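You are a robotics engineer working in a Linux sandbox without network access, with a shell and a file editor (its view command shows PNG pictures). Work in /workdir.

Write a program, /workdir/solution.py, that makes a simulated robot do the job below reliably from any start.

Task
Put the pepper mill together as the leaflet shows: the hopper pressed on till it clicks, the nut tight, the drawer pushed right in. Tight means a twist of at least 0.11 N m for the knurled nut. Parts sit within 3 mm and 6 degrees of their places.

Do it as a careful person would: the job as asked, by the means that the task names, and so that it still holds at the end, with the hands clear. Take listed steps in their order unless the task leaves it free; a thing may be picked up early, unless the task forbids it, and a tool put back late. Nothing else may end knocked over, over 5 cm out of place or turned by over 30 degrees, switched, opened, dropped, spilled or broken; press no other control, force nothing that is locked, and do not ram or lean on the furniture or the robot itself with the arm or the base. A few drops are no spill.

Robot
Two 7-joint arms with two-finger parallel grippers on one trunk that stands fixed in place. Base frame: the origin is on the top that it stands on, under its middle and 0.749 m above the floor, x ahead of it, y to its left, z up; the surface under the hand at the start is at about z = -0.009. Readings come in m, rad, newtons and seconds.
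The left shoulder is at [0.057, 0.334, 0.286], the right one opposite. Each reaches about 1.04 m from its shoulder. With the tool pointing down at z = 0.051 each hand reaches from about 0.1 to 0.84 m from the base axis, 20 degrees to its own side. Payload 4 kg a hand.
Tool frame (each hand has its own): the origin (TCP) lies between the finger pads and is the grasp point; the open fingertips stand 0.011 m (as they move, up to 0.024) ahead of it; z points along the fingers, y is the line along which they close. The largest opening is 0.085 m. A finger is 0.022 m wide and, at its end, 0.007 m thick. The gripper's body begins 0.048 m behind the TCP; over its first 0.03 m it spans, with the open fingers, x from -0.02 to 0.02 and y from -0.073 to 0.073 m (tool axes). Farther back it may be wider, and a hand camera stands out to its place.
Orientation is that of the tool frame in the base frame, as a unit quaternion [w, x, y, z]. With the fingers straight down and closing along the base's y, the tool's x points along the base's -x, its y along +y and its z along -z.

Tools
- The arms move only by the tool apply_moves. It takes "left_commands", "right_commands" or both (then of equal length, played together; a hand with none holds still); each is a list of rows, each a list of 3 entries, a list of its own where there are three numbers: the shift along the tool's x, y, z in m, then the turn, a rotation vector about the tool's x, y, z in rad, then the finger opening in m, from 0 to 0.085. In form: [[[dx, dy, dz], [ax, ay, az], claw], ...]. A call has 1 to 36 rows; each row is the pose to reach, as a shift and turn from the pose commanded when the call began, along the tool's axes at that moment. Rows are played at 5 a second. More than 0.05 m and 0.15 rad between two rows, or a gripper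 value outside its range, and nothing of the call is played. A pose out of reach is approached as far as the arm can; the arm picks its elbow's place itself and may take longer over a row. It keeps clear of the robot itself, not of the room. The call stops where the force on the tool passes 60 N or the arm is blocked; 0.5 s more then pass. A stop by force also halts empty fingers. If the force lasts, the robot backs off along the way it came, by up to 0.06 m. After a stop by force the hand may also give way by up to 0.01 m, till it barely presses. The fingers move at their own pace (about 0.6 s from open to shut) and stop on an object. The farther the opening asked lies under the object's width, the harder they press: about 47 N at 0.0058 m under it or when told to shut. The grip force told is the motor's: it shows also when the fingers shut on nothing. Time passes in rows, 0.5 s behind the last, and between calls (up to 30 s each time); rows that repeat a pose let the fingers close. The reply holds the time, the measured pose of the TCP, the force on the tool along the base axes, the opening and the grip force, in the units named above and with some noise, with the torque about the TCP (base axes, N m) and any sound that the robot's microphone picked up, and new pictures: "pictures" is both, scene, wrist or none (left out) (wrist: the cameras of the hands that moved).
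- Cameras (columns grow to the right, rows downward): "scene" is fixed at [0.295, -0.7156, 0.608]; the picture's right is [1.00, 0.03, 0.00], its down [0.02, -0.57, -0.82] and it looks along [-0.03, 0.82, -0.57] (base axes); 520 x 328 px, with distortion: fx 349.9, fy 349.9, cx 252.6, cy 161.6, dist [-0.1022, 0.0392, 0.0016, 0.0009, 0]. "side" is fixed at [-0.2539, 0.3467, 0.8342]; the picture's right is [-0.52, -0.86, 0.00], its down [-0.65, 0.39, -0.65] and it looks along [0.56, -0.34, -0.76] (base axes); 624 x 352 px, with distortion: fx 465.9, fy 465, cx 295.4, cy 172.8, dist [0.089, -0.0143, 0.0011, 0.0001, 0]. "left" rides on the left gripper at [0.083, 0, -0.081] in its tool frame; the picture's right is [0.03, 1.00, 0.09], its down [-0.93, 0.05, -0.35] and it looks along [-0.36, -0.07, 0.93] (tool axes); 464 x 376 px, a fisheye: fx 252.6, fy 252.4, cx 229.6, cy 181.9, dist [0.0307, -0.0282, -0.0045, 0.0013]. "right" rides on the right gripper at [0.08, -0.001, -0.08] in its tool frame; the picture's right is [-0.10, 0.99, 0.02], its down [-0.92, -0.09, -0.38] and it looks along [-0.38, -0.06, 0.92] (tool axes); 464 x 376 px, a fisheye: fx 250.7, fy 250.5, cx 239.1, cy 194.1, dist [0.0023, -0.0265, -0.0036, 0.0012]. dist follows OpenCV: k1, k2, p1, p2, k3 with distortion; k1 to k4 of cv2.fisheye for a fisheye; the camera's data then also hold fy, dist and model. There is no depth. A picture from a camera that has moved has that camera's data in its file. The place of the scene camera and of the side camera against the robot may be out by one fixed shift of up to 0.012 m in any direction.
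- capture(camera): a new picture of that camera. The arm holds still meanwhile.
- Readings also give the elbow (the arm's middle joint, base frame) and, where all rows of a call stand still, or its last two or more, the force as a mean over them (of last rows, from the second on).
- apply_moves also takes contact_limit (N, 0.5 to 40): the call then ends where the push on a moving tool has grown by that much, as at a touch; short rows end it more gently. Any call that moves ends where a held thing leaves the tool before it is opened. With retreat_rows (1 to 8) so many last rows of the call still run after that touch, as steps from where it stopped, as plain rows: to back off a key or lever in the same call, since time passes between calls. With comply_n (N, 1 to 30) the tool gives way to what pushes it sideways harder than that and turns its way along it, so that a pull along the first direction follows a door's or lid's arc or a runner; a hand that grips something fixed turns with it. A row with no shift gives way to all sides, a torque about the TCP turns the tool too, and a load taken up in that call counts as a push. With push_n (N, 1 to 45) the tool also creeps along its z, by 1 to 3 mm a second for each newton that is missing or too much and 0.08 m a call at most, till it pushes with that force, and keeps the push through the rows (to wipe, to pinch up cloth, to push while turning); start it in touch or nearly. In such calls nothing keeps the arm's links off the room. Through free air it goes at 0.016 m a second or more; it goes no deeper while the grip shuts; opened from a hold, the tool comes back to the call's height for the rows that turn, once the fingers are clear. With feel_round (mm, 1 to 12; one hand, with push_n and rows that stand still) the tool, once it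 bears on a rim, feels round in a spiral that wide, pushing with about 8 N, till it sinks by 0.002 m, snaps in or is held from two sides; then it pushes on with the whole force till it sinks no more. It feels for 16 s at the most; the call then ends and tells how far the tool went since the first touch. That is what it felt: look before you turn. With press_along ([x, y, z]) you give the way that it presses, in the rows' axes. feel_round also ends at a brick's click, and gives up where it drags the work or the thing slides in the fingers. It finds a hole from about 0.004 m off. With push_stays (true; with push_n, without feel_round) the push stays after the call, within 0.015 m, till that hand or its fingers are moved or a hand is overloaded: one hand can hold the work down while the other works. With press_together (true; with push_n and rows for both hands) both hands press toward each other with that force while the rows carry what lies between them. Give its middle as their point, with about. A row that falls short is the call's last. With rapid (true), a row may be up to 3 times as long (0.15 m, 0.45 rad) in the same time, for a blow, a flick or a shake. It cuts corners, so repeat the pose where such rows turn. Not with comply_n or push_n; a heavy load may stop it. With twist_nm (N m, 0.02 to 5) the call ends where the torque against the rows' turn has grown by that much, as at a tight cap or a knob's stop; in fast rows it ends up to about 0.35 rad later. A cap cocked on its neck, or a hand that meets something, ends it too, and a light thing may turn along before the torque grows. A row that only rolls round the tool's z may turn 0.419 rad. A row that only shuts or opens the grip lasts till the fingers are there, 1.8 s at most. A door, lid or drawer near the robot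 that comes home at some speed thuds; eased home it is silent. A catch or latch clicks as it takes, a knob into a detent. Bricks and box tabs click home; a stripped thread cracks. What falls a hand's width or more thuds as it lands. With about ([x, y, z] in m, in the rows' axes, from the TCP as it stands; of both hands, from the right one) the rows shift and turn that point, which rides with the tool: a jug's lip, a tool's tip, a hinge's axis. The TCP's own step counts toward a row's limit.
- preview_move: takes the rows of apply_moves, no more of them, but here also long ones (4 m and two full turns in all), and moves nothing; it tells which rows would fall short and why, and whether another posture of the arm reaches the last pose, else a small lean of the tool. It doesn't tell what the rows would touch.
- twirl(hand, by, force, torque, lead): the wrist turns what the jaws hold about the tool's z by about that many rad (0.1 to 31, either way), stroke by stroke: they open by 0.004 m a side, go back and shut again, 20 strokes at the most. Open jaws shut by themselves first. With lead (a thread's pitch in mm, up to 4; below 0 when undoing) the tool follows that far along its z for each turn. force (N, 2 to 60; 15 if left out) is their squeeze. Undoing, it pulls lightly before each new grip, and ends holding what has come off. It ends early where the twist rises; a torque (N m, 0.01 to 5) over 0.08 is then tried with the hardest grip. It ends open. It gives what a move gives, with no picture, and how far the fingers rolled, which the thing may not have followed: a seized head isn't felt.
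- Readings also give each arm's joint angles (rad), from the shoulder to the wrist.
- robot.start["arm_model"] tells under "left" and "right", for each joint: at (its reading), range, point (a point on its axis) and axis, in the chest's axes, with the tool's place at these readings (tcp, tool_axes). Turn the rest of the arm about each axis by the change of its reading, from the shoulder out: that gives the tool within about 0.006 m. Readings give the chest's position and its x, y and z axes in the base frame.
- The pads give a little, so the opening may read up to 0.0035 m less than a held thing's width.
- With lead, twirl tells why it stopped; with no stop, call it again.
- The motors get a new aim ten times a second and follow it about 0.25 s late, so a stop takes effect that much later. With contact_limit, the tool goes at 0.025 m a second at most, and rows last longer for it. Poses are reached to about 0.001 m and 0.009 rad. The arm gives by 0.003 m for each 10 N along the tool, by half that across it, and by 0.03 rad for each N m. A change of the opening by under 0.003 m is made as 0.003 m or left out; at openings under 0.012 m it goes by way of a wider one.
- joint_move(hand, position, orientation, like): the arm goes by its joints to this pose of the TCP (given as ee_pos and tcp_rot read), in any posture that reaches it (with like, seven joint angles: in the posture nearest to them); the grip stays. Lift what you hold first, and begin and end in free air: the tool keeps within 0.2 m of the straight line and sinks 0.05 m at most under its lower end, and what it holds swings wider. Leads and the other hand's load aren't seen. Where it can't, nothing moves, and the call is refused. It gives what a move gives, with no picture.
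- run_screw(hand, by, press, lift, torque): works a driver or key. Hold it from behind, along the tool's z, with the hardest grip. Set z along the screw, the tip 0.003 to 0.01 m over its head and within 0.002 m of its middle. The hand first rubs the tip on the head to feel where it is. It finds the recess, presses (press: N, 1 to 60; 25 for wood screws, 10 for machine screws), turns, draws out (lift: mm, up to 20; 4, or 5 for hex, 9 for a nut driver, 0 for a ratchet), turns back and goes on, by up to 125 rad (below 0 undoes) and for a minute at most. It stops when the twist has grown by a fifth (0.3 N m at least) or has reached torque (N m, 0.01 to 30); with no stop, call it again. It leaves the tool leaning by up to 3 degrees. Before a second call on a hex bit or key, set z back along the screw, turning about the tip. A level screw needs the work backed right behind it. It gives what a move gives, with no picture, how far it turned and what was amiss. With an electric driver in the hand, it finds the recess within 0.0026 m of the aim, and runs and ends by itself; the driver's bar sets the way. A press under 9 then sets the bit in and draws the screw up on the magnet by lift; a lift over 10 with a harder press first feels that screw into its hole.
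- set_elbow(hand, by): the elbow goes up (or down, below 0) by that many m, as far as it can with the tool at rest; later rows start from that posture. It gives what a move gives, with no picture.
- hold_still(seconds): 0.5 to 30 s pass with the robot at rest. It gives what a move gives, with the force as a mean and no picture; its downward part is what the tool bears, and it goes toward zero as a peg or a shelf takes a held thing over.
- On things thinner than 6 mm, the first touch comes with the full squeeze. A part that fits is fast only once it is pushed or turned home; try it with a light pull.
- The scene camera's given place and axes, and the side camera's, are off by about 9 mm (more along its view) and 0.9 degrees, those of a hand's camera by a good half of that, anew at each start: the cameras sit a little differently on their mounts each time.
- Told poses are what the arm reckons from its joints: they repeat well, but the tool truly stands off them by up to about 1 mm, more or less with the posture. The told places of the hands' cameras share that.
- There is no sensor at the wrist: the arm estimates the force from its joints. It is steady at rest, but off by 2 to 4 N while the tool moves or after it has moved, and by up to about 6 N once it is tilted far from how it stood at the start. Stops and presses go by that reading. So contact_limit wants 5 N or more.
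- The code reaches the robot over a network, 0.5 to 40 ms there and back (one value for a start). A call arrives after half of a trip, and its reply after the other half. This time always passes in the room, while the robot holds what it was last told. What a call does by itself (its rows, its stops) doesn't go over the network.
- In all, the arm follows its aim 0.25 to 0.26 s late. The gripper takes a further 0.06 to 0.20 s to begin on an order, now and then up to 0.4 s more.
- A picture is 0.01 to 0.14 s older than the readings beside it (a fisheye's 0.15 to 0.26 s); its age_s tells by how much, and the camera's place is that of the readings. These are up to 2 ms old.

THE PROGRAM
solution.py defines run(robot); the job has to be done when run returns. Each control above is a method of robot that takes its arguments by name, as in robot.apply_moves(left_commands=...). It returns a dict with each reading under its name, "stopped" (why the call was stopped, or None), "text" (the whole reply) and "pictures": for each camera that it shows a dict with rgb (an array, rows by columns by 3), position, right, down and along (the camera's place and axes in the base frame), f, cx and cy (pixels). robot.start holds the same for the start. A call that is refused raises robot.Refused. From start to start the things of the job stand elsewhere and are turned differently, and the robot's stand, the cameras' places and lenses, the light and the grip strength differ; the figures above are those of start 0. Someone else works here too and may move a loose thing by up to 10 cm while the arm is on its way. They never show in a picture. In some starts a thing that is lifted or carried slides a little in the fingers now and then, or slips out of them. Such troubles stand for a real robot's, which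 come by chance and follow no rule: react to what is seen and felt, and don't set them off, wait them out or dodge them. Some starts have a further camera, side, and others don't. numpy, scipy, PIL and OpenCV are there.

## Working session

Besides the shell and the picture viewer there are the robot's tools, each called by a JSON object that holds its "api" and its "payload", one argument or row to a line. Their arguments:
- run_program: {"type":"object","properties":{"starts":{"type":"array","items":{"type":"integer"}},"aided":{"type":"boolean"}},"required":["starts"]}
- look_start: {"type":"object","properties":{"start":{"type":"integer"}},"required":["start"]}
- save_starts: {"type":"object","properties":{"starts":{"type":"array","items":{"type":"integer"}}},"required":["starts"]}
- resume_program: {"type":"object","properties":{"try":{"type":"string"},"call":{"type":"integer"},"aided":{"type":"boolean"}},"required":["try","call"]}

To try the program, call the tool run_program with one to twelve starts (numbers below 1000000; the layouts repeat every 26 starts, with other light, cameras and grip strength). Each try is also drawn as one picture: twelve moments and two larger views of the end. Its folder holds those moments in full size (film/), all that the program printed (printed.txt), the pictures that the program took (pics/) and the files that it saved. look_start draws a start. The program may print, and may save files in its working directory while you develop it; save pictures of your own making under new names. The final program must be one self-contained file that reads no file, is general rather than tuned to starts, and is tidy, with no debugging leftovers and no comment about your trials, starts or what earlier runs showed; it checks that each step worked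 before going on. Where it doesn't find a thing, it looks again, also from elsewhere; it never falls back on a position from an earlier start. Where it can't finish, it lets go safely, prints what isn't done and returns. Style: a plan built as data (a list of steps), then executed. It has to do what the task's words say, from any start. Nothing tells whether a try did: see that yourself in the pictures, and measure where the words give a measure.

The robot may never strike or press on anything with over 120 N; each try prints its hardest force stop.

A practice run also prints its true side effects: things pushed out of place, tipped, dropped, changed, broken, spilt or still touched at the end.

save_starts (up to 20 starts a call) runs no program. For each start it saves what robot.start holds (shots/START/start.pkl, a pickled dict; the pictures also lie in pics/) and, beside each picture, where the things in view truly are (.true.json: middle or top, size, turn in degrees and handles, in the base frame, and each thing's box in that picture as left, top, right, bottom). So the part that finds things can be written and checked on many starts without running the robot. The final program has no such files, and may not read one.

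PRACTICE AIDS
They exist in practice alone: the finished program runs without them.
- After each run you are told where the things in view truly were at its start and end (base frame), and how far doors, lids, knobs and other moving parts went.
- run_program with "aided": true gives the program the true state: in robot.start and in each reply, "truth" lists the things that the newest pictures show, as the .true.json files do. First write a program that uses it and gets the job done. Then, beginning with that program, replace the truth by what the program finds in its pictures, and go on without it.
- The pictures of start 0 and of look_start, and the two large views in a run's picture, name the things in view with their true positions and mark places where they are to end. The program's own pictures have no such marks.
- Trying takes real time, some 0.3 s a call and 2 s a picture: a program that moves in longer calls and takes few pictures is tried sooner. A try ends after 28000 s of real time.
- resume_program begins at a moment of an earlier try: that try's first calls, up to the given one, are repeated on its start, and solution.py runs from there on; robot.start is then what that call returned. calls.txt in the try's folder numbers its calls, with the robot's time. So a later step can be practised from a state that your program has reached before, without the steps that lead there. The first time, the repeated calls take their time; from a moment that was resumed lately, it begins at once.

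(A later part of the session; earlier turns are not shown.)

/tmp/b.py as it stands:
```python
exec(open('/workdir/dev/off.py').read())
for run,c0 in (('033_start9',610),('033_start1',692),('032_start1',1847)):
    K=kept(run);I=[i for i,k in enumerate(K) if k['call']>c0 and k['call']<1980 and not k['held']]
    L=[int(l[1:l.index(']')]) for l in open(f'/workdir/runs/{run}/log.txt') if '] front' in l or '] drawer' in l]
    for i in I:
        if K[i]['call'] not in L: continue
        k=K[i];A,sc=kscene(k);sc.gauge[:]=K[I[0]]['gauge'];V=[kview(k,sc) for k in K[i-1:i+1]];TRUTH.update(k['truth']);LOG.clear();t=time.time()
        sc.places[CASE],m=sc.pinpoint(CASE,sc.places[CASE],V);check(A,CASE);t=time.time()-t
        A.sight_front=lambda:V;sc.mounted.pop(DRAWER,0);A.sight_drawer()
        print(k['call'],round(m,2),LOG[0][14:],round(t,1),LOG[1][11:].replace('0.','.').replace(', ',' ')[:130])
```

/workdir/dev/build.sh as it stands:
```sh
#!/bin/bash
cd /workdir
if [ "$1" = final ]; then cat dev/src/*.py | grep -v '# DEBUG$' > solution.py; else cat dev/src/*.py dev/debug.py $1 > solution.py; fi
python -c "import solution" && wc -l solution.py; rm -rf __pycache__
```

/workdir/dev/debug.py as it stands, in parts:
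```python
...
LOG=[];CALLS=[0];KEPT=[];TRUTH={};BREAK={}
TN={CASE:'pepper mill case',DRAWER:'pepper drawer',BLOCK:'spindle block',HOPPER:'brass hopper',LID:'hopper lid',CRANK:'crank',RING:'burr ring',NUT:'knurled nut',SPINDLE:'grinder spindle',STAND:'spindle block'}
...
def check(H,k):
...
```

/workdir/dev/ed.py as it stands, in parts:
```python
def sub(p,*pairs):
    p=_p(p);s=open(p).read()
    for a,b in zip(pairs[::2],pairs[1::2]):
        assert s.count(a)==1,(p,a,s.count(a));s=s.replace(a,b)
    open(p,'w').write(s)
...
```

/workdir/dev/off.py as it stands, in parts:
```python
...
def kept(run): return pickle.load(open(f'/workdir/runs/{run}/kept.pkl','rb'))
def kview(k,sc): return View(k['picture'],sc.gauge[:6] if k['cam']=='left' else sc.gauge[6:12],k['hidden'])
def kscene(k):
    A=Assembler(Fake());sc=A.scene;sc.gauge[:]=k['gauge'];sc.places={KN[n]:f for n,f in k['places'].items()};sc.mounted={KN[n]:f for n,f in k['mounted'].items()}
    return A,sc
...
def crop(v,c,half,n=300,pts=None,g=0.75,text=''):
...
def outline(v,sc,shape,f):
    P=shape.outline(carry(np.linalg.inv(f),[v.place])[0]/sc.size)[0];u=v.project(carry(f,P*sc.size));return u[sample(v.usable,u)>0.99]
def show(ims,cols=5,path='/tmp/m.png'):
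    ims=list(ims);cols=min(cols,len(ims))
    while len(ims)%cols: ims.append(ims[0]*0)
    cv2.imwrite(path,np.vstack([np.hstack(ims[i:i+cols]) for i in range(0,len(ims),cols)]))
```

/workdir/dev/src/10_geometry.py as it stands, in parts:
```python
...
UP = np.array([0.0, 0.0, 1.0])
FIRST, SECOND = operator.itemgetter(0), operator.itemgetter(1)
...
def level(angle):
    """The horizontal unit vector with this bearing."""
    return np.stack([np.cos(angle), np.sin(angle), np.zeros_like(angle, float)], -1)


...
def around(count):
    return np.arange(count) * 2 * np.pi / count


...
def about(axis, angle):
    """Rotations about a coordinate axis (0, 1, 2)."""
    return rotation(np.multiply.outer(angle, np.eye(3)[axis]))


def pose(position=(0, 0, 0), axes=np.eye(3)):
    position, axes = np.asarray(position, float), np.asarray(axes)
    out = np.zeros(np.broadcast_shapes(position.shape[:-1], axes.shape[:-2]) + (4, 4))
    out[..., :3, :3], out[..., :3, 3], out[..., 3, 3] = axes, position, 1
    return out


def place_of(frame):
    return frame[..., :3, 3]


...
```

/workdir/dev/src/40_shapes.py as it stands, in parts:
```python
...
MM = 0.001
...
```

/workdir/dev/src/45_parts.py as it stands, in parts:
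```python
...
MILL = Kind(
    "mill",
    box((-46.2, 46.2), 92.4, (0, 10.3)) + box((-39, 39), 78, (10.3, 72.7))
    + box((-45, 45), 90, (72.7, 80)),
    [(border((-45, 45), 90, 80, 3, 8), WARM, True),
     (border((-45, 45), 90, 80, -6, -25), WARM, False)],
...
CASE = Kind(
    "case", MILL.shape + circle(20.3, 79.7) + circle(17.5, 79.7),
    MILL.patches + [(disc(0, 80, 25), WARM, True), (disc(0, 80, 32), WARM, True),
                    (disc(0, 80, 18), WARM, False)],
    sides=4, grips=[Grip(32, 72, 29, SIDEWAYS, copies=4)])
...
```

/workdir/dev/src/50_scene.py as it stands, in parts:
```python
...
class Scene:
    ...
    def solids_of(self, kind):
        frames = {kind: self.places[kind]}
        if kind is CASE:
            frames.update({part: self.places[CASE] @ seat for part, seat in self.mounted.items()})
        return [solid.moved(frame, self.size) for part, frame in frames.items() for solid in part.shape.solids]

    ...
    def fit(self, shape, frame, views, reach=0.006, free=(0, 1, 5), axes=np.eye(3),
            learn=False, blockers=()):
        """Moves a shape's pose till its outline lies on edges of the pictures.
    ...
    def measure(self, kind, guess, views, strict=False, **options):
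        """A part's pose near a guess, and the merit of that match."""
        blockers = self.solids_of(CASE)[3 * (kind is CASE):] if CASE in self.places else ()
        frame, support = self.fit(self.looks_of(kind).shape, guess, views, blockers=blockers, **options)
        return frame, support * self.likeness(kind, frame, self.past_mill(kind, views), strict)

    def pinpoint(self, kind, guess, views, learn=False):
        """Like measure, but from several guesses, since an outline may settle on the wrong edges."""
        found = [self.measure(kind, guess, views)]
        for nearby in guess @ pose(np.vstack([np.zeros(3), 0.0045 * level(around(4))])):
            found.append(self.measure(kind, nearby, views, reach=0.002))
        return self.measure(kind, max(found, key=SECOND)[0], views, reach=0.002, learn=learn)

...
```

```bash
cd /workdir && cat dev/src/45_parts.py dev/off.py dev/debug.py dev/ed.py dev/lg.sh dev/resume.sh
```

```text
# ---------------------------------------------------------------------------- the parts

def disc(x, z, *radii):
    return np.vstack([radius * level(around(6 + 2 * radius)) + (x, 0, z) for radius in radii]) * MM


def border(xs, width, z, *insets):
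    return np.vstack([box((xs[0] + d, xs[1] - d), width - 2 * d, (z, z)).points for d in insets])


@dataclass
class Grip:
    """A way to hold a part, in mm: the width held, and where the fingertips are on the part."""
    width: float
    z: float
    x: float = 0.0
    headings: tuple = tuple(around(24))
    copies: int = 1  # how often the grip repeats round the part
    spare: float = 16.0  # how much wider the fingers open

    def holds(self, size, lean):
        """The tool's poses in the part's frame; the hand leans about its closing line."""
        headings = np.array(self.headings)
        tips = (np.array([self.x, 0, self.z]) * MM * size + 0.011 * abs(np.sin(lean)) * UP
                + np.clip(0.03 * lean, -0.008, 0.008) * level(headings))
        holds = pose(tips, hand_axes(headings, lean, headings))
        holds = holds @ pose(-fingertips(self.width * MM * size) * UP)
        return np.concatenate([spun(pose(), turn) @ holds for turn in around(self.copies)])


@dataclass(eq=False)
class Kind:
    """A part at its usual size, in mm: z is 0 at its foot, and x points to its front or its knob."""
    name: str
    shape: Shape
    patches: list  # (level points, a tone, whether it shows there)
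    sides: int = 0  # how often its patches repeat in a turn; 0 if they are round
    guesses: int = 1  # how many turns of it only its edges tell apart
    grips: tuple = ()  # the first is the one to mount it with
    entry: float = 0.0  # its foot's height in the mill where it first has to fit,
    seat: float = 0.0  # where it is home,
    leeway: float = 2.8  # and how far above that it cannot have got stuck

    def __post_init__(self):
        self.part, self.within, self.forms = self, pose(), [self]

    def add_form(self, form, within):
        """Notes another way in which the part may be found, and the part's pose within that form."""
        form.part, form.within = self, within
        self.forms.append(form)

    def may_lie(self, tilt, waist, grip, spin=0, slope=0, marks=Shape(), **changes):
        """Adds the form that the part takes when it has fallen over by `tilt` degrees.

        That form's x points to the part's top, and its origin lies under the part's point `waist`.
        """
        axes = Rotation.from_euler("zyx", (spin, tilt, slope), degrees=True).as_matrix()
        points = self.shape.points @ axes.T
        within = pose(-np.r_[axes[:2] @ (waist[0], 0, waist[1]) * MM, points[:, 2].min()], axes)
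        points = points + place_of(within)
        centre, rays = middle_of(points), level(around(48))
        sides = spatial.ConvexHull((points - centre)[:, :2]).equations
        rim = rays / (rays[:, :2] @ sides[:, :2].T / -sides[:, 2]).max(1)[:, None]
        tone = self.patches[0][1]
        patches = [(centre + np.vstack([0.4 * rim, 0.8 * rim]), tone, True),
                   (centre + rim + 0.013 * rays, tone, False)]
        patches += [(centre + 0.4 * rim, other, shows) for _, other, shows in self.patches if other != tone]
        grip.headings = FORE_AND_AFT
        self.add_form(Kind(self.name, (self.shape + marks).moved(within), grips=[grip],
                           **{"patches": patches, **changes}), within)
        return self.forms[-1]


FORE_AND_AFT, SIDEWAYS = (0, np.pi), (np.pi / 2, -np.pi / 2)
MILL = Kind(
    "mill",
    box((-46.2, 46.2), 92.4, (0, 10.3)) + box((-39, 39), 78, (10.3, 72.7))
    + box((-45, 45), 90, (72.7, 80)),
    [(border((-45, 45), 90, 80, 3, 8), WARM, True),
     (border((-45, 45), 90, 80, -6, -25), WARM, False)],
    sides=4)
CASE = Kind(
    "case", MILL.shape + circle(20.3, 79.7) + circle(17.5, 79.7),
    MILL.patches + [(disc(0, 80, 25), WARM, True), (disc(0, 80, 32), WARM, True),
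                    (disc(0, 80, 18), WARM, False)],
    sides=4, grips=[Grip(32, 72, 29, SIDEWAYS, copies=4)])
BLOCK = Kind(
    "spindle block", box((-29.5, 29.5), 59, (0, 19.7)),
    [(border((-29, 29), 58, 20, 3, 8), WARM, True), (border((-29, 29), 58, 20, -6), WARM, False),
     ((35 * level(around(4) + np.pi / 4) + 20 * UP) * MM, WARM, True)],
    sides=4)
STAND = Kind(
    "spindle in its block", BLOCK.shape + turned((4.9, 42), (4.9, 77))
    + Shape([rod(0.077 * UP, 0.1 * UP, 0.0035)]), BLOCK.patches, sides=4, grips=[Grip(10, 60.8)])
SPINDLE = Kind(
    "spindle",
    drum(3.6, 0, 14) + turned((11.5, 15), (11.5, 18), (5.5, 37)) + drum(4.9, 37, 75)
    + box((-3.5, 3.5), 7, (75, 84)) + drum(3, 84, 95),
    [(disc(0, 20, 8), GREY, True)],
    grips=[Grip(10, 56)], entry=72, seat=49, leeway=7)
RING = Kind(
    "burr ring", drum(16.1, 0, 19.7) + circle(13.4, 19.7) + circle(13.4, 0),
    [(disc(0, 12, 4, 9, 13), GREY, True), (disc(0, 12, 26), GREY, False)],
    grips=[Grip(32.5, 11.5)], entry=80, seat=70, leeway=4)
HOPPER = Kind(
    "hopper", drum(28.4, 20, 33.2) + circle(25.4, 33.2) + circle(9.4, 33.2) + drum(21.7, 0, 10.5)
    + turned((21.7, 10.5), (28.4, 20)),
    [(disc(0, 28, 8, 20, 25), WARM, True), (disc(0, 28, 35), WARM, False)],
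    grips=[Grip(56.5, 11)], entry=112, seat=80, leeway=6)
LID = Kind(
    "lid", drum(28.5, 0, 6) + circle(6.8, 11) + circle(5.8, 0),
    [(disc(0, 6, 12, 19, 25), BLACK, True), (disc(0, 6, 34), BLACK, False)],
    grips=[Grip(57, 1)], entry=134, seat=113, leeway=6)
CRANK = Kind(
    "crank", drum(10.3, 0, 8.3) + box((-3.8, 3.8), 7.6, (8.3, 8.3)) + box((10, 49), 10.6, (0, 3.7))
    + (turned((8.7, 8), (11.2, 23.5)) + dome(11.2, 23.5, 33.5)).at(56.6),
    [(disc(56.6, 20, 3, 7), WARM, True), (disc(56.6, 20, 18), WARM, False),
     (disc(0, 6, 4, 10), BUSY, True), (border((14, 40), 10, 6, 0), BUSY, True),
     (border((-20, 80), 40, 6, 0), BUSY, False)],
    sides=1, grips=[Grip(20.5, 1, 0, FORE_AND_AFT), Grip(22, 13, 56.6)],
    entry=144, seat=124, leeway=3.3)
NUT = Kind(
    "nut", drum(10.9, 0, 11.7) + dome(10.4, 11.7, 18) + circle(3.3, 0),
    [(disc(0, 12, 3, 6, 10), BUSY, True), (disc(0, 12, 3, 7), WARM, False),
     (disc(0, 12, 3, 7), BLACK, False), (disc(0, 6, 25), BUSY, False),
     (disc(0, 12, 2), GLINTING, True)],
    grips=[Grip(21.5, 2.5)], entry=144, seat=139)
DRAWER_FRONT = box((33.7, 39), 62.2, (0, 35.7)) + drum(7.4, 48.3, 54.3).at(0, 18.3, about(1, np.pi / 2))
DRAWER = Kind(
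    "drawer", box((-35, 33.7), 56.8, (0, 31)) + box((-31, 29.7), 48.8, (31, 31)) + DRAWER_FRONT,
    [(border((-35, 39), 57, 28, 3, 10, 18, 25), WARM, True), (disc(50, 20, 3), WARM, True),
     (border((-35, 41), 57, 28, -6), WARM, False)],
    sides=1, guesses=2, grips=[Grip(62.5, 12, 34, FORE_AND_AFT), Grip(57, 12, 0, FORE_AND_AFT),
                               Grip(4, 18, -33, SIDEWAYS)], seat=10)
ON_THE_TABLE = (LID, CASE, DRAWER, STAND, HOPPER, CRANK, RING, NUT)

SPINDLE.forms.clear()  # it cannot stand by itself
SPINDLE.add_form(STAND, pose(4.8 * MM * UP))
SPINDLE.may_lie(97, (0, 58), Grip(10, 1), sides=1, patches=[
    (disc(-35, 11, 3, 6), GREY, True), (border((-55, 35), 8, 7, 0), BUSY, True),
    (border((-72, 52), 46, 7, 0), BUSY, False), (border((-72, 52), 46, 7, 0), GREY, False)])
RING.may_lie(90, (0, 10), Grip(32.5, 3, 8, copies=2), guesses=7)
HOPPER.may_lie(71, (0, 26), Grip(56.5, 14), guesses=12)
HOPPER.may_lie(180, (0, 26), Grip(56.5, 1.5, copies=4), marks=circle(19.5, 0))
LID.may_lie(171.5, (0, 3), Grip(57, 1, copies=4), guesses=6)
NUT_ON_ITS_SIDE = NUT.may_lie(88, (0, 7), Grip(21.5, 1, 10))
NUT_UPSIDE_DOWN = NUT.may_lie(180, (0, 6), Grip(21.5, 1, 6, copies=4), patches=[
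    (disc(0, 18, 1), GREY, True), (disc(0, 18, 8), BLACK, False), (disc(0, 18, 8), WARM, False),
    (disc(0, 6, 25), BUSY, False)])
DRAWER.may_lie(90, (36, 18), Grip(62.5, 58), spin=180, sides=2, guesses=2)
DRAWER.may_lie(176, (0, 16), Grip(57, 6), spin=180, sides=2, guesses=2)
for way in (1, -1):
    DRAWER.may_lie(90, (2, 16), Grip(74, 41, 3, spare=10), spin=90 * way, sides=2, guesses=2)
    CRANK.may_lie(75, (56.6, 23.5), Grip(22, 1), spin=90 * way, slope=-4 * way, sides=1, patches=[
        (disc(-2, 11, 3, 7), WARM, True), (disc(-2, 11, 22), WARM, False),
        (np.linspace((-21, -15 * way, 8), (-21, -62 * way, 8), 16) * MM, BUSY, True),
        (np.linspace((-3, -22 * way, 8), (-3, -62 * way, 8), 16) * MM, BUSY, False)])
import pickle,sys,glob,numpy as np,cv2
sys.path.insert(0,'/workdir/dev')
for f in sorted(glob.glob('/workdir/dev/src/*.py'))+['/workdir/dev/debug.py']: exec(compile(open(f).read(),f,'exec'))
class Fake:
    def __init__(s,n=0): s.start=pickle.load(open(f'/workdir/shots/{n}/start.pkl','rb'))
def kept(run): return pickle.load(open(f'/workdir/runs/{run}/kept.pkl','rb'))
def kview(k,sc): return View(k['picture'],sc.gauge[:6] if k['cam']=='left' else sc.gauge[6:12],k['hidden'])
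def kscene(k):
    A=Assembler(Fake());sc=A.scene;sc.gauge[:]=k['gauge'];sc.places={KN[n]:f for n,f in k['places'].items()};sc.mounted={KN[n]:f for n,f in k['mounted'].items()}
    return A,sc
def state(run,n):
    S=pickle.load(open(run if '/' in run else f'/workdir/runs/{run}/states.pkl','rb'));s=S[n]
    A=Assembler(Fake());sc=A.scene;A.rig.readings.update(s['readings'])
    sc.gauge[:]=s['gauge'];sc.known=s['known'];sc.boards=[Solid(*b) for b in s['boards']]
    sc.places={KN[k]:f for k,f in s['places'].items()};sc.mounted={KN[k]:f for k,f in s['mounted'].items()}
    sc.clutter=Clutter.__new__(Clutter);sc.clutter.sides=S['clutter']['sides'];sc.clutter.gaps=np.float64(S['clutter']['gaps'])
    for a in A.rig.arms:
        if a.name==s['worker']: A.worker=a
    return A,sc
def crop(v,c,half,n=300,pts=None,g=0.75,text=''):
    u=v.project(np.array(c,float));r=half/length(np.array(c)-v.place)*v.focal[0];k=n/2/r
    M=np.array([[k,0,n/2-k*u[0]],[0,k,n/2-k*u[1]]])
    im=cv2.warpAffine(np.ascontiguousarray(v.rgb[:,:,::-1]),M,(n,n),flags=cv2.INTER_CUBIC)
    im=np.uint8(255*np.clip(im/max(1,np.percentile(im,99)),0,1)**g)
    for P,col in (pts or []):
        for q in P: cv2.circle(im,tuple(int(round(x*8)) for x in M@[q[0],q[1],1]),8,col,-1,cv2.LINE_AA,3)
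    cv2.putText(im,text,(3,13),0,0.45,(0,0,255),1)
    return im
def outline(v,sc,shape,f):
    P=shape.outline(carry(np.linalg.inv(f),[v.place])[0]/sc.size)[0];u=v.project(carry(f,P*sc.size));return u[sample(v.usable,u)>0.99]
def show(ims,cols=5,path='/tmp/m.png'):
    ims=list(ims);cols=min(cols,len(ims))
    while len(ims)%cols: ims.append(ims[0]*0)
    cv2.imwrite(path,np.vstack([np.hstack(ims[i:i+cols]) for i in range(0,len(ims),cols)]))


import pickle,traceback,time
np.set_printoptions(precision=2,suppress=True,linewidth=170,legacy='1.25')
LOG=[];CALLS=[0];KEPT=[];TRUTH={};BREAK={}
TN={CASE:'pepper mill case',DRAWER:'pepper drawer',BLOCK:'spindle block',HOPPER:'brass hopper',LID:'hopper lid',CRANK:'crank',RING:'burr ring',NUT:'knurled nut',SPINDLE:'grinder spindle',STAND:'spindle block'}
KEY={f:(k.name if f is k else f'{k.name}#{i}') for k in TN if k is not STAND for i,f in enumerate([k]+k.forms)};KN={v:k for k,v in KEY.items()}
def note(*a): LOG.append(f"[{CALLS[0]}] "+' '.join(str(x) for x in a))
def keep(H,arm,picture,hidden):
    h=H.held
    KEPT.append(dict(call=CALLS[0],cam=arm.name,picture=dict(picture),hidden=hidden,tool=arm.tool,width=arm.width,gauge=H.scene.gauge.copy(),truth=dict(TRUTH),
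        places={KEY[k]:f.copy() for k,f in H.scene.places.items()},mounted={k.name:f.copy() for k,f in H.scene.mounted.items()},held=h and (h.kind.name,h.tool.copy())))
    if h and TN[h.kind] in TRUTH:
        t=TRUTH[TN[h.kind]];P=h.kind.shape.points;c=carry(h.frame,[(P.min(0)+P.max(0))/2*H.scene.size])[0]
        note('  in hand',len(KEPT)-1,h.kind.name,(t['centre']-c)@arm.tool[:3,:3]*1000,'tilt',t['tilt'])
def check(H,k):
    if k not in TN:
        t=TRUTH.get(TN[k.part]);P=k.part.shape.points
        return t and note('  err',KEY[k],(carry(H.scene.pose_of(k),[middle_of(P)*H.scene.size])[0]-t['centre'])*1000,'tilt',t['tilt'],round(np.degrees(tilt_of(k.within))))
    if TN[k] not in TRUTH: return
    t=TRUTH[TN[k]];y=np.radians(t['yaw']);c=np.array(t['centre']);f=H.scene.places[k]
    if k is CRANK: c=c-(t['size'][0]-t['size'][1])/2*level(y)
    if k in(DRAWER,CASE): y-=np.pi/2
    if k is DRAWER: c=c-0.0095*level(y)
    c[2]=t['foot_top_z'][0];note('  err',k.name,(f[:3,3]-c)*1000,round(np.degrees(wrap(yaw_of(f)-y)),1) if k.sides else '')
def logged(rig,control):
    CALLS[0]+=1;r=rig.reply
    for t in r.get('truth',[]): TRUTH[t['name']]=t
    odd=[k for k in r if 'reach' in k or 'short' in k]
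    if odd or r.get('heard') or (r['stopped'] and 'as much as was asked' not in r['stopped']): note('  >',control,r['stopped'],odd,r.get('heard',''),*([a.tool[:3,3] for a in rig.arms if len(a.load)]),r['time'])
_run=run
STATES={}
_carry=carry_out
def carry_out(A,step):
    n=(PLAN+[FINISH]).index(step);sc=A.scene
    if not A.held:
        STATES[n]=dict(call=CALLS[0],gauge=sc.gauge.copy(),known=sc.known.copy(),boards=[(b.frame,b.half) for b in sc.boards],
            places={KEY[k]:f.copy() for k,f in sc.places.items()},lost={KEY[k]:f for k,f in sc.lost.items()},heard=A.rig.heard,mounted={k.name:f.copy() for k,f in sc.mounted.items()},worker=A.worker and A.worker.name,
            claws=[a.claw for a in A.rig.arms],readings={k:v for k,v in A.rig.readings.items() if k!='pictures'},
            extra={k:copy.deepcopy(v) for k,v in vars(A).items() if k not in('rig','scene','worker','held','barred')})
        if sc.clutter: STATES['clutter']=dict(sides=sc.clutter.sides,gaps=np.float16(sc.clutter.gaps))
    return _carry(A,step)
def run(robot):
    t=time.process_time()
    try: _run(robot)
    except Exception:
        LOG.append(traceback.format_exc());print("CRASH",[l[:150] for l in traceback.format_exc().split("\n") if l.startswith("  File")][-2:])
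    finally:
        note('cpu',time.process_time()-t);open('log.txt','w').write('\n'.join(LOG)+'\n');pickle.dump(KEPT,open('kept.pkl','wb'));pickle.dump(STATES,open('states.pkl','wb'))
def sub(p,*pairs):
    p=_p(p);s=open(p).read()
    for a,b in zip(pairs[::2],pairs[1::2]):
        assert s.count(a)==1,(p,a,s.count(a));s=s.replace(a,b)
    open(p,'w').write(s)
def between(p,a,b,new):
    p=_p(p);s=open(p).read();i=s.index(a);j=s.index(b,i+1) if b else len(s);open(p,'w').write(s[:i]+new+s[j:])
def _p(p):
    import glob
    return glob.glob(f'/workdir/dev/src/{p}_*.py')[0] if isinstance(p,int) else p
#!/bin/bash
# lg.sh run from to  : condensed log between call numbers
awk -v a=${2:-0} -v b=${3:-99999} '{n=$1; gsub(/[\[\]]/,"",n); if(n+0>=a && n+0<=b || $1 !~ /^\[/) print}' /workdir/runs/$1/log.txt | grep -v 'joint_move None' | grep -Ev "${4:-XXXX}" | cut -c1-200
#!/bin/bash
# usage: resume.sh runs/NNN_startS step [laststep]
cd /workdir
cat > /tmp/res.py <<P
def _run(robot):
    S=pickle.load(open('/workdir/$1/states.pkl','rb'));s=S[$2]
    start=dict(s['readings']);start.update(robot.start)
    class R:
        def __getattr__(self,k): return start if k=='start' else getattr(robot,k)
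    A=Assembler(R());sc=A.scene;K=KN;CALLS[0]=s['call']
    sc.gauge[:]=s['gauge'];sc.known=s['known'];sc.boards=[Solid(*b) for b in s['boards']]
    sc.places={K[k]:f for k,f in s['places'].items()};sc.mounted={K[k]:f for k,f in s['mounted'].items()}
    sc.clutter=Clutter.__new__(Clutter);sc.clutter.sides=S['clutter']['sides'];sc.clutter.gaps=np.float64(S['clutter']['gaps'])
    for a,c in zip(A.rig.arms,s['claws']):
        a.claw=c
        if a.name==s['worker']: A.worker=a
    vars(A).update(s['extra']);A.rig.heard=s['heard'];sc.lost={K[k]:f for k,f in s['lost'].items()}
    if 'experiment' in globals(): return experiment(A)
    for step in (PLAN+[FINISH])[$2:${3:-99}+1]:
        if not carry_out(A,step): break
P
cat /tmp/res.py $4 > /tmp/res2.py
dev/build.sh /tmp/res2.py
python -c "import pickle;print('call',pickle.load(open('/workdir/$1/states.pkl','rb'))[$2]['call'])"
```

```bash
cd /workdir && cat > /tmp/c.py <<'E'
exec(open('/workdir/dev/off.py').read())
ims=[]
for run,calls in (('033_start9',(708,863)),('033_start1',(771,))):
    K=kept(run)
    for i,k in enumerate(K):
        if k['call'] not in calls: continue
        A,sc=kscene(k);V=[kview(k,sc) for k in K[i-1:i+1]];TRUTH.update(k['truth']);LOG.clear()
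        check(A,CASE);print(k['call'],'start',LOG[-1])
        t=TRUTH[TN[CASE]];c=np.array(t['centre']);c[2]=sc.table
        T=pose(c,about(2,np.radians(t['yaw'])-np.pi/2))
        for dx in (-6,-3,0,3,6,9):
            g=T@pose((dx*MM,0,0));f,m=sc.measure(CASE,g,V,reach=0.002);s=sc.fit(MILL.shape,g,V,reach=0.002,blockers=sc.solids_of(CASE)[3:])[1]
            print('  ',dx,place_of(np.linalg.inv(T)@f)*1000,round(m,2),round(s,2))
        for v in V: ims.append(crop(v,c+0.04*UP,0.085,400,[(outline(v,sc,MILL.shape,T),(0,255,0)),(outline(v,sc,MILL.shape,sc.places[CASE]),(0,0,255))]))
show(ims,4)
E
python /tmp/c.py
```

```text
708 start [0]   err case [ 3.18 -9.43  0.23] -2.5
   -6 [-7.24 -0.75 -0.  ] 0.24 0.27
   -3 [ 0.47 -0.71 -0.  ] 0.41 0.44
   0 [ 0.53 -0.71 -0.  ] 0.41 0.44
   3 [ 0.55 -0.72 -0.  ] 0.41 0.44
   6 [ 7.38 -0.75 -0.  ] 0.31 0.32
   9 [ 7.55 -0.73 -0.  ] 0.31 0.32
863 start [0]   err case [ 3.76 -9.95  0.2 ] -0.1
   -6 [-7.93  0.29 -0.  ] 0.37 0.41
   -3 [-0.09  0.32 -0.  ] 0.6 0.65
   0 [-0.09  0.32 -0.  ] 0.6 0.65
   3 [-0.09  0.32 -0.  ] 0.6 0.64
   6 [ 7.1   0.35 -0.  ] 0.39 0.4
   9 [ 7.11  0.35 -0.  ] 0.39 0.4
771 start [0]   err case [ 8.7  -8.15 -0.39] 0.1
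   -6 [-4.8   0.26 -0.  ] 0.31 0.34
   -3 [-0.46  0.24  0.  ] 0.5 0.53
   0 [-0.38  0.24  0.  ] 0.5 0.53
   3 [-0.18  0.22  0.  ] 0.49 0.52
   6 [ 6.55  0.25 -0.  ] 0.36 0.37
   9 [ 7.46  0.24 -0.  ] 0.35 0.36
```

View /tmp/m.png

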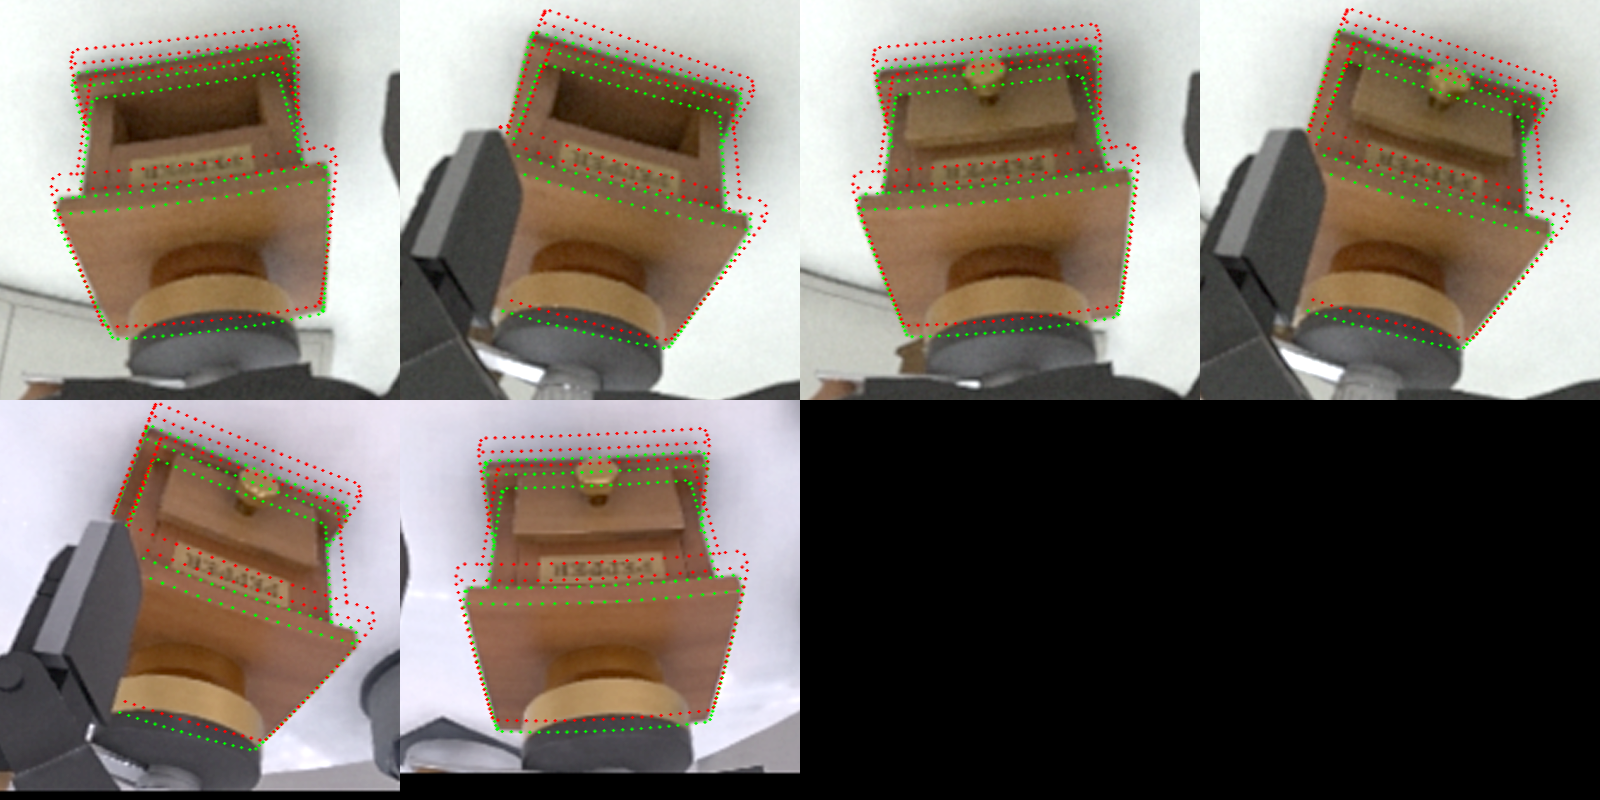

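```bash
cd /workdir && cat > /tmp/e.py <<'E'
exec(open('/workdir/dev/ed.py').read())
sub(50,'''        found = [self.measure(kind, guess, views)]
        for nearby in guess @ pose(np.vstack([np.zeros(3), 0.0045 * level(around(4))])):
''','''        found = [self.measure(kind, guess, views, reach=reach) for reach in (0.006, 0.002)]
        for nearby in max(found, key=SECOND)[0] @ pose(0.006 * level(around(4))):
''')
E
python /tmp/e.py && python /tmp/b.py && dev/build.sh && cat dev/src/20_arm.py
```

```text
618 0.5  [1.19 0.58 0.24] -0.5 0.9 [.23 .13 .21 .15 .11 .11 .14 .14 .14 .07 .08 .06 .05 .06] [ 7.39 -1.07 1.  ] 1.0739328653856064
708 0.4  [-0.48 -0.87  0.23] 0.2 0.9 [.21 .21 .17 .15 .11 .12 .15 .11 .12 .09 .07 .06 .06 .06] [ 7.44 -.58 1.  ] 1.1385855600785493
789 0.54  [0.89 0.31 0.21] -0.2 0.9 [.24 .24 .2 .15 .09 .11 .14 .15 .12 .08 .07 .07 .06 .06] [ 7.77 -1.7  1.  ] 1.1283770124426888
843 0.48  [ 0.87 -0.13  0.21] -0.2 1.0 [.19 .2 .2 .17 .15 .23 .29 .33 .23 .12 .12 .11 .13 .12] [39.81  1.65 1.  ] 1.3276023103483645
863 0.59  [0.24 0.11 0.2 ] 0.2 0.9 [.45 .28 .27 .12 .09 .13 .12 .12 .15 .09 .08 .07 .06 .06] [ 6.36 -.04 1.  ] -.5758612731156364
869 0.49  [-0.08 -0.14  0.2 ] 0.1 0.9 [.45 .3 .29 .13 .11 .1 .11 .14 .14 .11 .08 .08 .06 .06] [ 6.4  -.12 1.  ] -.5551174292620213
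875 0.33  [ 3.85 -5.93  0.2 ] 0.2 1.0 [.23 .23 .12 .12 .14 .14 .14 .15 .12 .08 .07 .07 .06 .05] [ 5.93  .41 1.  ] -.12494471666995911
881 0.51  [-0.    0.28  0.21] 0.2 0.9 [.46 .29 .29 .13 .12 .08 .12 .15 .16 .1 .08 .08 .06 .06] [ 6.39  .14 1.  ] -.5672946185141512
887 0.58  [0.48 0.35 0.22] 0.2 1.0 [.45 .27 .26 .14 .1 .1 .12 .12 .16 .1 .08 .08 .07 .06] [ 6.41  .06 1.  ] -.5623279647793362
893 0.51  [-0.09  0.15  0.23] 0.2 0.9 [.42 .28 .28 .13 .1 .1 .12 .12 .14 .11 .1 .08 .07 .06] [ 6.4  -.07 1.  ] -.5860688823062727
899 0.55  [ 0.05 -0.17  0.23] 0.1 1.0 [.43 .29 .27 .13 .14 .11 .14 .1 .15 .09 .09 .07 .06 .05] [ 6.38  .17 1.  ] -.576012987568822
919 0.56  [0.54 0.06 0.23] -0.1 1.0 [.37 .24 .25 .17 .16 .11 .13 .11 .19 .1 .08 .08 .07 .06] [ 6.2  -.34 1.  ] -.4924386719259849
702 0.5  [ 0.17  0.41 -0.38] 0.1 0.9 [.2 .17 .18 .12 .1 .17 .1 .16 .14 .07 .05 .03 .03 .02] [ 6.28 -1.46 1.  ] .6843399609932426
757 0.53  [ 0.68 -0.14 -0.39] 0.1 1.0 [.23 .23 .15 .13 .23 .46 .46 .21 .1 .09 .11 .09 .08 .05] [33.95 -.54 1.  ] .7656567107757919
771 0.49  [ 0.17  0.24 -0.39] -0.2 1.0 [.48 .3 .23 .13 .11 .12 .13 .07 .11 .07 .07 .04 .04 .04] [ 5.88 -.1  1.  ] -.5014765626670536
1857 0.5  [-0.5  -0.1  -1.54] -0.3 0.9 [.2 .22 .17 .12 .09 .12 .11 .15 .14 .06 .04 .03 .03 .02] [ 7.86 -1.53 1.  ] .6934896221341592
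1914 0.35  [-0.2  -0.03 -1.56] -0.6 0.9 [.16 .21 .18 .09 .11 .13 .17 .16 .14 .33 .36 .16 .14 .15] [53.48  .78  9.05] .7357192049526851
1945 0.38  [-0.11  0.02 -1.58] -0.3 0.8 [.22 .24 .16 .1 .1 .14 .13 .13 .14 .45 .47 .17 .12 .09] [53.03 -.06  9.05] .5671325916210893
1975 0.39  [ 0.39  0.17 -1.59] -0.5 0.8 [.16 .2 .15 .11 .11 .15 .12 .15 .12 .42 .42 .16 .13 .13] [53.26  .06  9.05] .6259380145971889
2256 solution.py

# ---------------------------------------------------------------------------- the arms

UPPER_ARM, FOREARM, WRIST_TO_TCP = 0.4208, 0.3143, 0.3095
WIDE_OPEN = 0.085
CAMERA = (0.082, 0, -0.08)
PARKED = np.array([0.0, 0.0, 0.0, 0.9, 0.0, 1.2, 0.0])
TRUNK = [rod((0, 0, -0.02), (0, 0, 0.06), 0.053),
         Solid(pose((-0.026, 0, 0.09)), (0.095, 0.032, 0.032), 0.005),
         rod((-0.01, 0, 0.1), (-0.23, 0, 1.0), 0.02)]


def fingertips(opening):
    """How far the fingertips stand ahead of the TCP: the fingers swing on links."""
    link = 0.0571
    return 0.0238 - link * (1 - np.sqrt(1 - (opening / 2 / link - 0.106) ** 2))


def hand_balls(opening):
    """Balls (x, y, z, radius) in the tool frame that cover the hand, its camera and the wrist."""
    tip, half = fingertips(opening), opening / 2
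    side = [(x, half + 0.005, tip - back, 0.007) for x in (-0.005, 0.005)
            for back in (0.006, 0.018, 0.03)]
    side += [(0, half + 0.012, tip - 0.046, 0.016), (0, 0.033 + half * 0.55, tip - 0.068, 0.02),
             (0, 0.044 + half * 0.25, -0.078, 0.021), (0, 0.012, -0.087, 0.036),
             (0.056, 0.024, -0.165, 0.028)]
    middle = [(0, 0, -0.115, 0.042), (0, 0, -0.145, 0.043), (0, 0, -0.18, 0.046),
              (0, 0, -0.22, 0.048), (0, 0, -0.26, 0.052), (0, 0, -0.31, 0.06),
              (0.087, 0, -0.092, 0.022), (0.055, 0, -0.1, 0.014), (-0.044, 0, -0.105, 0.027)]
    return np.array(side + [(x, -y, z, r) for x, y, z, r in side] + middle)


def hand_axes(heading, lean=0.0, toward=0.0):
    """Fingers down and the camera on the heading's side; then the fingers lean toward a bearing."""
    tip = -np.asarray(lean)[..., None] * level(np.asarray(toward) + np.pi / 2)
    return rotation(tip) @ about(2, heading) @ np.diag([1.0, -1.0, -1.0])


class Arm:
    """One arm: its readings, its elbow-up kinematics and its moves.

    Postures are seven angles counted about +z and +y of the upright arm; `signs` turns them into
    the robot's own joint angles.
    """

    def __init__(self, rig, name):
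        self.rig, self.name = rig, name
        self.side = 1 if name == "left" else -1
        self.signs = np.array([-self.side, 1, self.side, 1, self.side, 1, self.side])
        foot = rig.model[name]["point"][0]
        self.shoulder = np.array([foot[0], foot[1], 0.0]) + rig.readings["chest position"]
        self.claw = min(self.width, WIDE_OPEN)
        self.load = np.zeros((0, 4))

    def reading(self, what):
        return np.array(self.rig.readings[f"{self.name}_{what}"])

    @property
    def tool(self):
        axes = Rotation.from_quat(np.roll(self.reading("tcp_rot"), -1)).as_matrix()
        return pose(self.reading("ee_pos"), axes)

    @property
    def width(self):
        return float(self.reading("width"))

    @property
    def posture(self):
        return self.reading("joint angles") * self.signs

    def solve(self, tools):
        """Postures for tool poses, and how far each stays from its joints' ends (below 0: out)."""
        wrist = place_of(tools) - WRIST_TO_TCP * tools[..., :3, 2] - self.shoulder
        fold = (length(wrist) ** 2 - UPPER_ARM ** 2 - FOREARM ** 2) / (2 * UPPER_ARM * FOREARM)
        elbow = np.arccos(np.clip(fold, np.cos(2.5), np.cos(0.3)))
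        swing = bearing(wrist)
        lift = (np.arctan2(length(wrist[..., :2]), wrist[..., 2])
                - np.arctan2(FOREARM * np.sin(elbow), UPPER_ARM + FOREARM * np.cos(elbow)))
        rest = about(1, -lift - elbow) @ about(2, -swing) @ tools[..., :3, :3] @ about(2, np.pi)
        twist = wrap(2 * bearing(rest[..., 2])) / 2
        rest = about(2, -twist) @ rest
        bend = np.arctan2(rest[..., 0, 2], rest[..., 2, 2])
        roll = np.arctan2(rest[..., 1, 0], rest[..., 1, 1])
        margin = np.min([(fold - np.cos(2.5)) * 2, (np.cos(0.3) - fold) * 2, 2.0 - np.abs(bend),
                         2.95 - np.abs(roll), 2.9 - np.abs(swing)], 0)
        return np.stack([swing, lift, 0 * lift, elbow, twist, bend, roll], -1), margin

    def links(self, postures):
        """The elbow, the wrist and the tool's pose in these postures."""
        axes, joints = np.eye(3), [self.shoulder]
        for pair, reach in enumerate((UPPER_ARM, FOREARM, WRIST_TO_TCP)):
            axes = axes @ about(2, postures[..., 2 * pair]) @ about(1, postures[..., 2 * pair + 1])
            joints.append(joints[-1] + reach * axes[..., 2])
        return joints[1], joints[2], pose(joints[3], axes @ about(2, postures[..., 6] + np.pi))

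    def column(self):
        foot = self.shoulder * (1, 1, 0)
        return [rod(foot - 0.02 * UP, self.shoulder + 0.05 * UP, 0.048),
                Solid(pose(foot), (0.052, 0.052, 0.01)),
                rod(self.shoulder - 0.06 * UP, self.shoulder + 0.06 * UP, 0.068)]

    def solids(self, tool=None, radius=0.06):
        """The arm above its column, as it stands or with the tool in another pose."""
        elbow = self.reading("elbow") if tool is None else self.links(self.solve(tool)[0])[0]
        palm, wrist = carry(self.tool if tool is None else tool, [-0.05 * UP, -WRIST_TO_TCP * UP])
        return [rod(self.shoulder, elbow, radius), rod(elbow, wrist, radius), rod(wrist, palm, 0.06)]

    def balls(self, tools, opening):
        """Centres and radii of balls that cover the hand, its load and the arm in each pose."""
        balls = np.vstack([hand_balls(opening), self.load])
        elbow, wrist, _ = self.links(self.solve(tools)[0])
        upper_arm = np.linspace(elbow, self.shoulder, 5, axis=-2)[..., 1:3, :]
        forearm = np.linspace(elbow, wrist, 5, endpoint=False, axis=-2)
        return (np.concatenate([carry(tools, balls[:, :3]), upper_arm, forearm], -2),
                np.r_[balls[:, 3], [0.055] * 7])

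    def room(self, tools, solids, opening=None):
        return clearance(solids, *self.balls(tools, self.width if opening is None else opening))

    def rows(self, shifts, turns, **options):
        rows = [[list(map(float, s)), list(map(float, t)), float(self.claw)]
                for s, t in zip(shifts, turns)]
        return self.rig.call("apply_moves", **{self.name + "_commands": rows}, **options)

    def follow(self, tools, **options):
        """Plays a run of poses; tells whether something stopped it."""
        for first in range(0, len(tools), 22):
            if self.rows(*step_between(self.tool, tools[first:first + 22]), **options)["stopped"]:
                return True
            if not self.is_at(tools[first:first + 22][-1], 0.008, 0.018):
                return first + 22 < len(tools)
        return False

    def is_at(self, tool, within, within_turn):
        shift, turn = step_between(self.tool, tool)
        return length(shift) < within and length(turn) < within_turn

    def line(self, tool, stride=0.04, **options):
        """Goes straight to a pose. Empty fingers that spring back stop a call too; it is then repeated."""
        stopped = self.follow(straight(self.tool, tool, stride), **options)
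        if "left the tool" in str(self.rig.reply["stopped"]) and not len(self.load):
            return self.follow(straight(self.tool, tool, stride), **options)
        return stopped

    def nudge(self, shift, stride=0.04, **options):
        return self.line(shifted(self.tool, shift), stride, **options)

    def creep(self, tool, stride=0.002, limit=7):
        """Goes slowly toward a pose; tells whether it touched something on the way."""
        return self.line(tool, stride, contact_limit=limit)

    def home_in(self, tool, back=UP):
        """Comes up to a pose in shorter and shorter steps, each of which takes out the last one's error."""
        for gap in (0.008, 0.004, 0.002, 0.0):
            if self.creep(shifted(tool, gap * back), 0.005, 9):
                raise Setback(f"the {self.name} hand touched something too early")

    def rest(self, count=1, **options):
        return self.rows(np.zeros((count, 3)), np.zeros((count, 3)), **options)

    def fingers(self, opening):
        self.claw = float(np.clip(opening, 0, WIDE_OPEN))
        self.rest()

    def swing_path(self, start, end):
        """Tool poses along the even sweep of the joints between two postures."""
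        for count in range(1, 200):
            tools = self.links(np.linspace(start, end, count + 1))[2]
            shift, turn = step_between(tools[:-1], tools[1:])
            if length(shift).max() < 0.04 and length(turn).max() < 0.13:
                break
        return tools[1:]

    def route(self, goal, solids):
        """The lowest roomy way to a pose, in three legs: up, across and down."""
        start, best = self.tool, (-np.inf, None)
        for height, folded in itertools.chain(((h, False) for h in np.arange(0, 0.5, 0.04)),
                                              ((h, True) for h in (0.2, 0.3, 0.42))):
            ends = np.array([shifted(t, UP * max(0, height - t[2, 3])) for t in (start, goal)])
            postures, margins = self.solve(ends)
            ends = np.where(margins[:, None, None] < 0, self.links(postures)[2], ends)
            stops = list(postures)
            if folded:
                stops[1:1] = [np.array([q[0], 0, 0, 1.5, 0, 1.6, q[6]]) for q in postures]
            across = np.concatenate([self.swing_path(a, b) for a, b in zip(stops, stops[1:])])
            across[-1] = ends[1]
            legs = straight(start, ends[0], 0.03), across, straight(ends[1], goal, 0.03)
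            gaps = [self.room(leg, solids).min() for leg in legs]
            given = self.room(np.array([start, goal]), solids).clip(None, 0.01) - 0.002
            score = min(gaps[1] - 0.025, 0) + min(gaps[0] - given[0], 0) + min(gaps[2] - given[1], 0)
            if score > best[0] + 0.002:
                best = score, legs
            if score == 0:
                break
        return best[1]

    def sag(self, posture):
        return length(self.links(posture)[0] - self.reading("elbow"))

    def straighten(self, tool):
        """In free air: brings the arm to its elbow-up posture for this pose if it has strayed."""
        posture = self.solve(tool)[0]
        stray = np.abs(posture - self.posture)
        if self.sag(posture) < 0.08 and stray[2] < 0.5 and stray[4:].max() < 1.2 and self.is_at(tool, 0.015, 0.05):
            return
        if self.sag(posture) > 0.13 or stray.max() > 1: note("  stray", self.name, round(self.sag(posture), 3), stray)  # DEBUG
        quaternion = np.roll(Rotation.from_matrix(tool[:3, :3]).as_quat(), 1)
        for lift in (0.0, 0.08, 0.16):
            with contextlib.suppress(Refusal):
                self.rig.call("joint_move", hand=self.name, position=(place_of(tool) + lift * UP).tolist(),
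                              orientation=quaternion.tolist(), like=(posture * self.signs).tolist())
                return
            with contextlib.suppress(Refusal):
                self.rig.call("set_elbow", hand=self.name, by=0.1)
            note("  refused", self.name, round(self.sag(posture), 3), posture - self.posture)  # DEBUG
        if not self.is_at(tool, 0.03, 0.1):
            raise Setback(f"the {self.name} arm found no way")

    def travel(self, goal, solids):
        """Goes to a pose through free air."""
        rise, across, _ = self.route(goal, solids)
        if not self.is_at(rise[-1], 0.002, 0.02) and self.follow(rise):
            raise Setback(f"the {self.name} hand was stopped on its way up")
        swing = np.ptp(self.solve(across)[0][:, 0])
        for stretch in np.array_split(across, min(len(across), int(max(len(across) / 14, swing / 0.7)) + 1)):
            self.follow(np.concatenate([straight(self.tool, stretch[0]), stretch[1:]]))
            if self.rig.reply["stopped"]:
                raise Setback(f"the {self.name} hand was stopped: {self.rig.reply['stopped']}")
            self.straighten(stretch[-1])
        if self.line(goal, 0.03) or not self.is_at(goal, 0.006, 0.04):
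            raise Setback(f"the {self.name} hand did not get to its place")

    def park(self, solids):
        if np.abs(self.solve(self.tool)[0] - PARKED)[:4].max() > 0.2 or self.sag(PARKED) > 0.15:
            posture = PARKED.copy()
            posture[6] = np.clip(self.solve(self.tool)[0][6], -2, 2)
            self.travel(self.links(posture)[2], solids)


class Rig:
    """The robot, its newest readings and its two arms."""

    def __init__(self, robot):
        self.robot, self.reply, self.model = robot, robot.start, robot.start["arm_model"]
        self.readings = dict(robot.start)
        self.arms = [Arm(self, "left"), Arm(self, "right")]
        self.heard = ""

    def call(self, control, **arguments):
        try:
            self.reply = getattr(self.robot, control)(**arguments)
        except self.robot.Refused as refusal:
            CALLS[0] += 1  # DEBUG
            raise Refusal(f"{control} was refused: {refusal}") from refusal
        self.readings.update(self.reply)
        self.heard += str(self.reply.get("heard", ""))
        logged(self, control)  # DEBUG
        for arm in self.arms:
            if len(arm.load) and arm.width < arm.claw + 0.002:
                arm.load = arm.load[:0]
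                raise Setback(f"the part slipped out of the {arm.name} hand")
        return self.reply

    def other(self, arm):
        return self.arms[arm is self.arms[0]]

    def fixed_solids(self):
        return TRUNK + self.arms[0].column() + self.arms[1].column()
```

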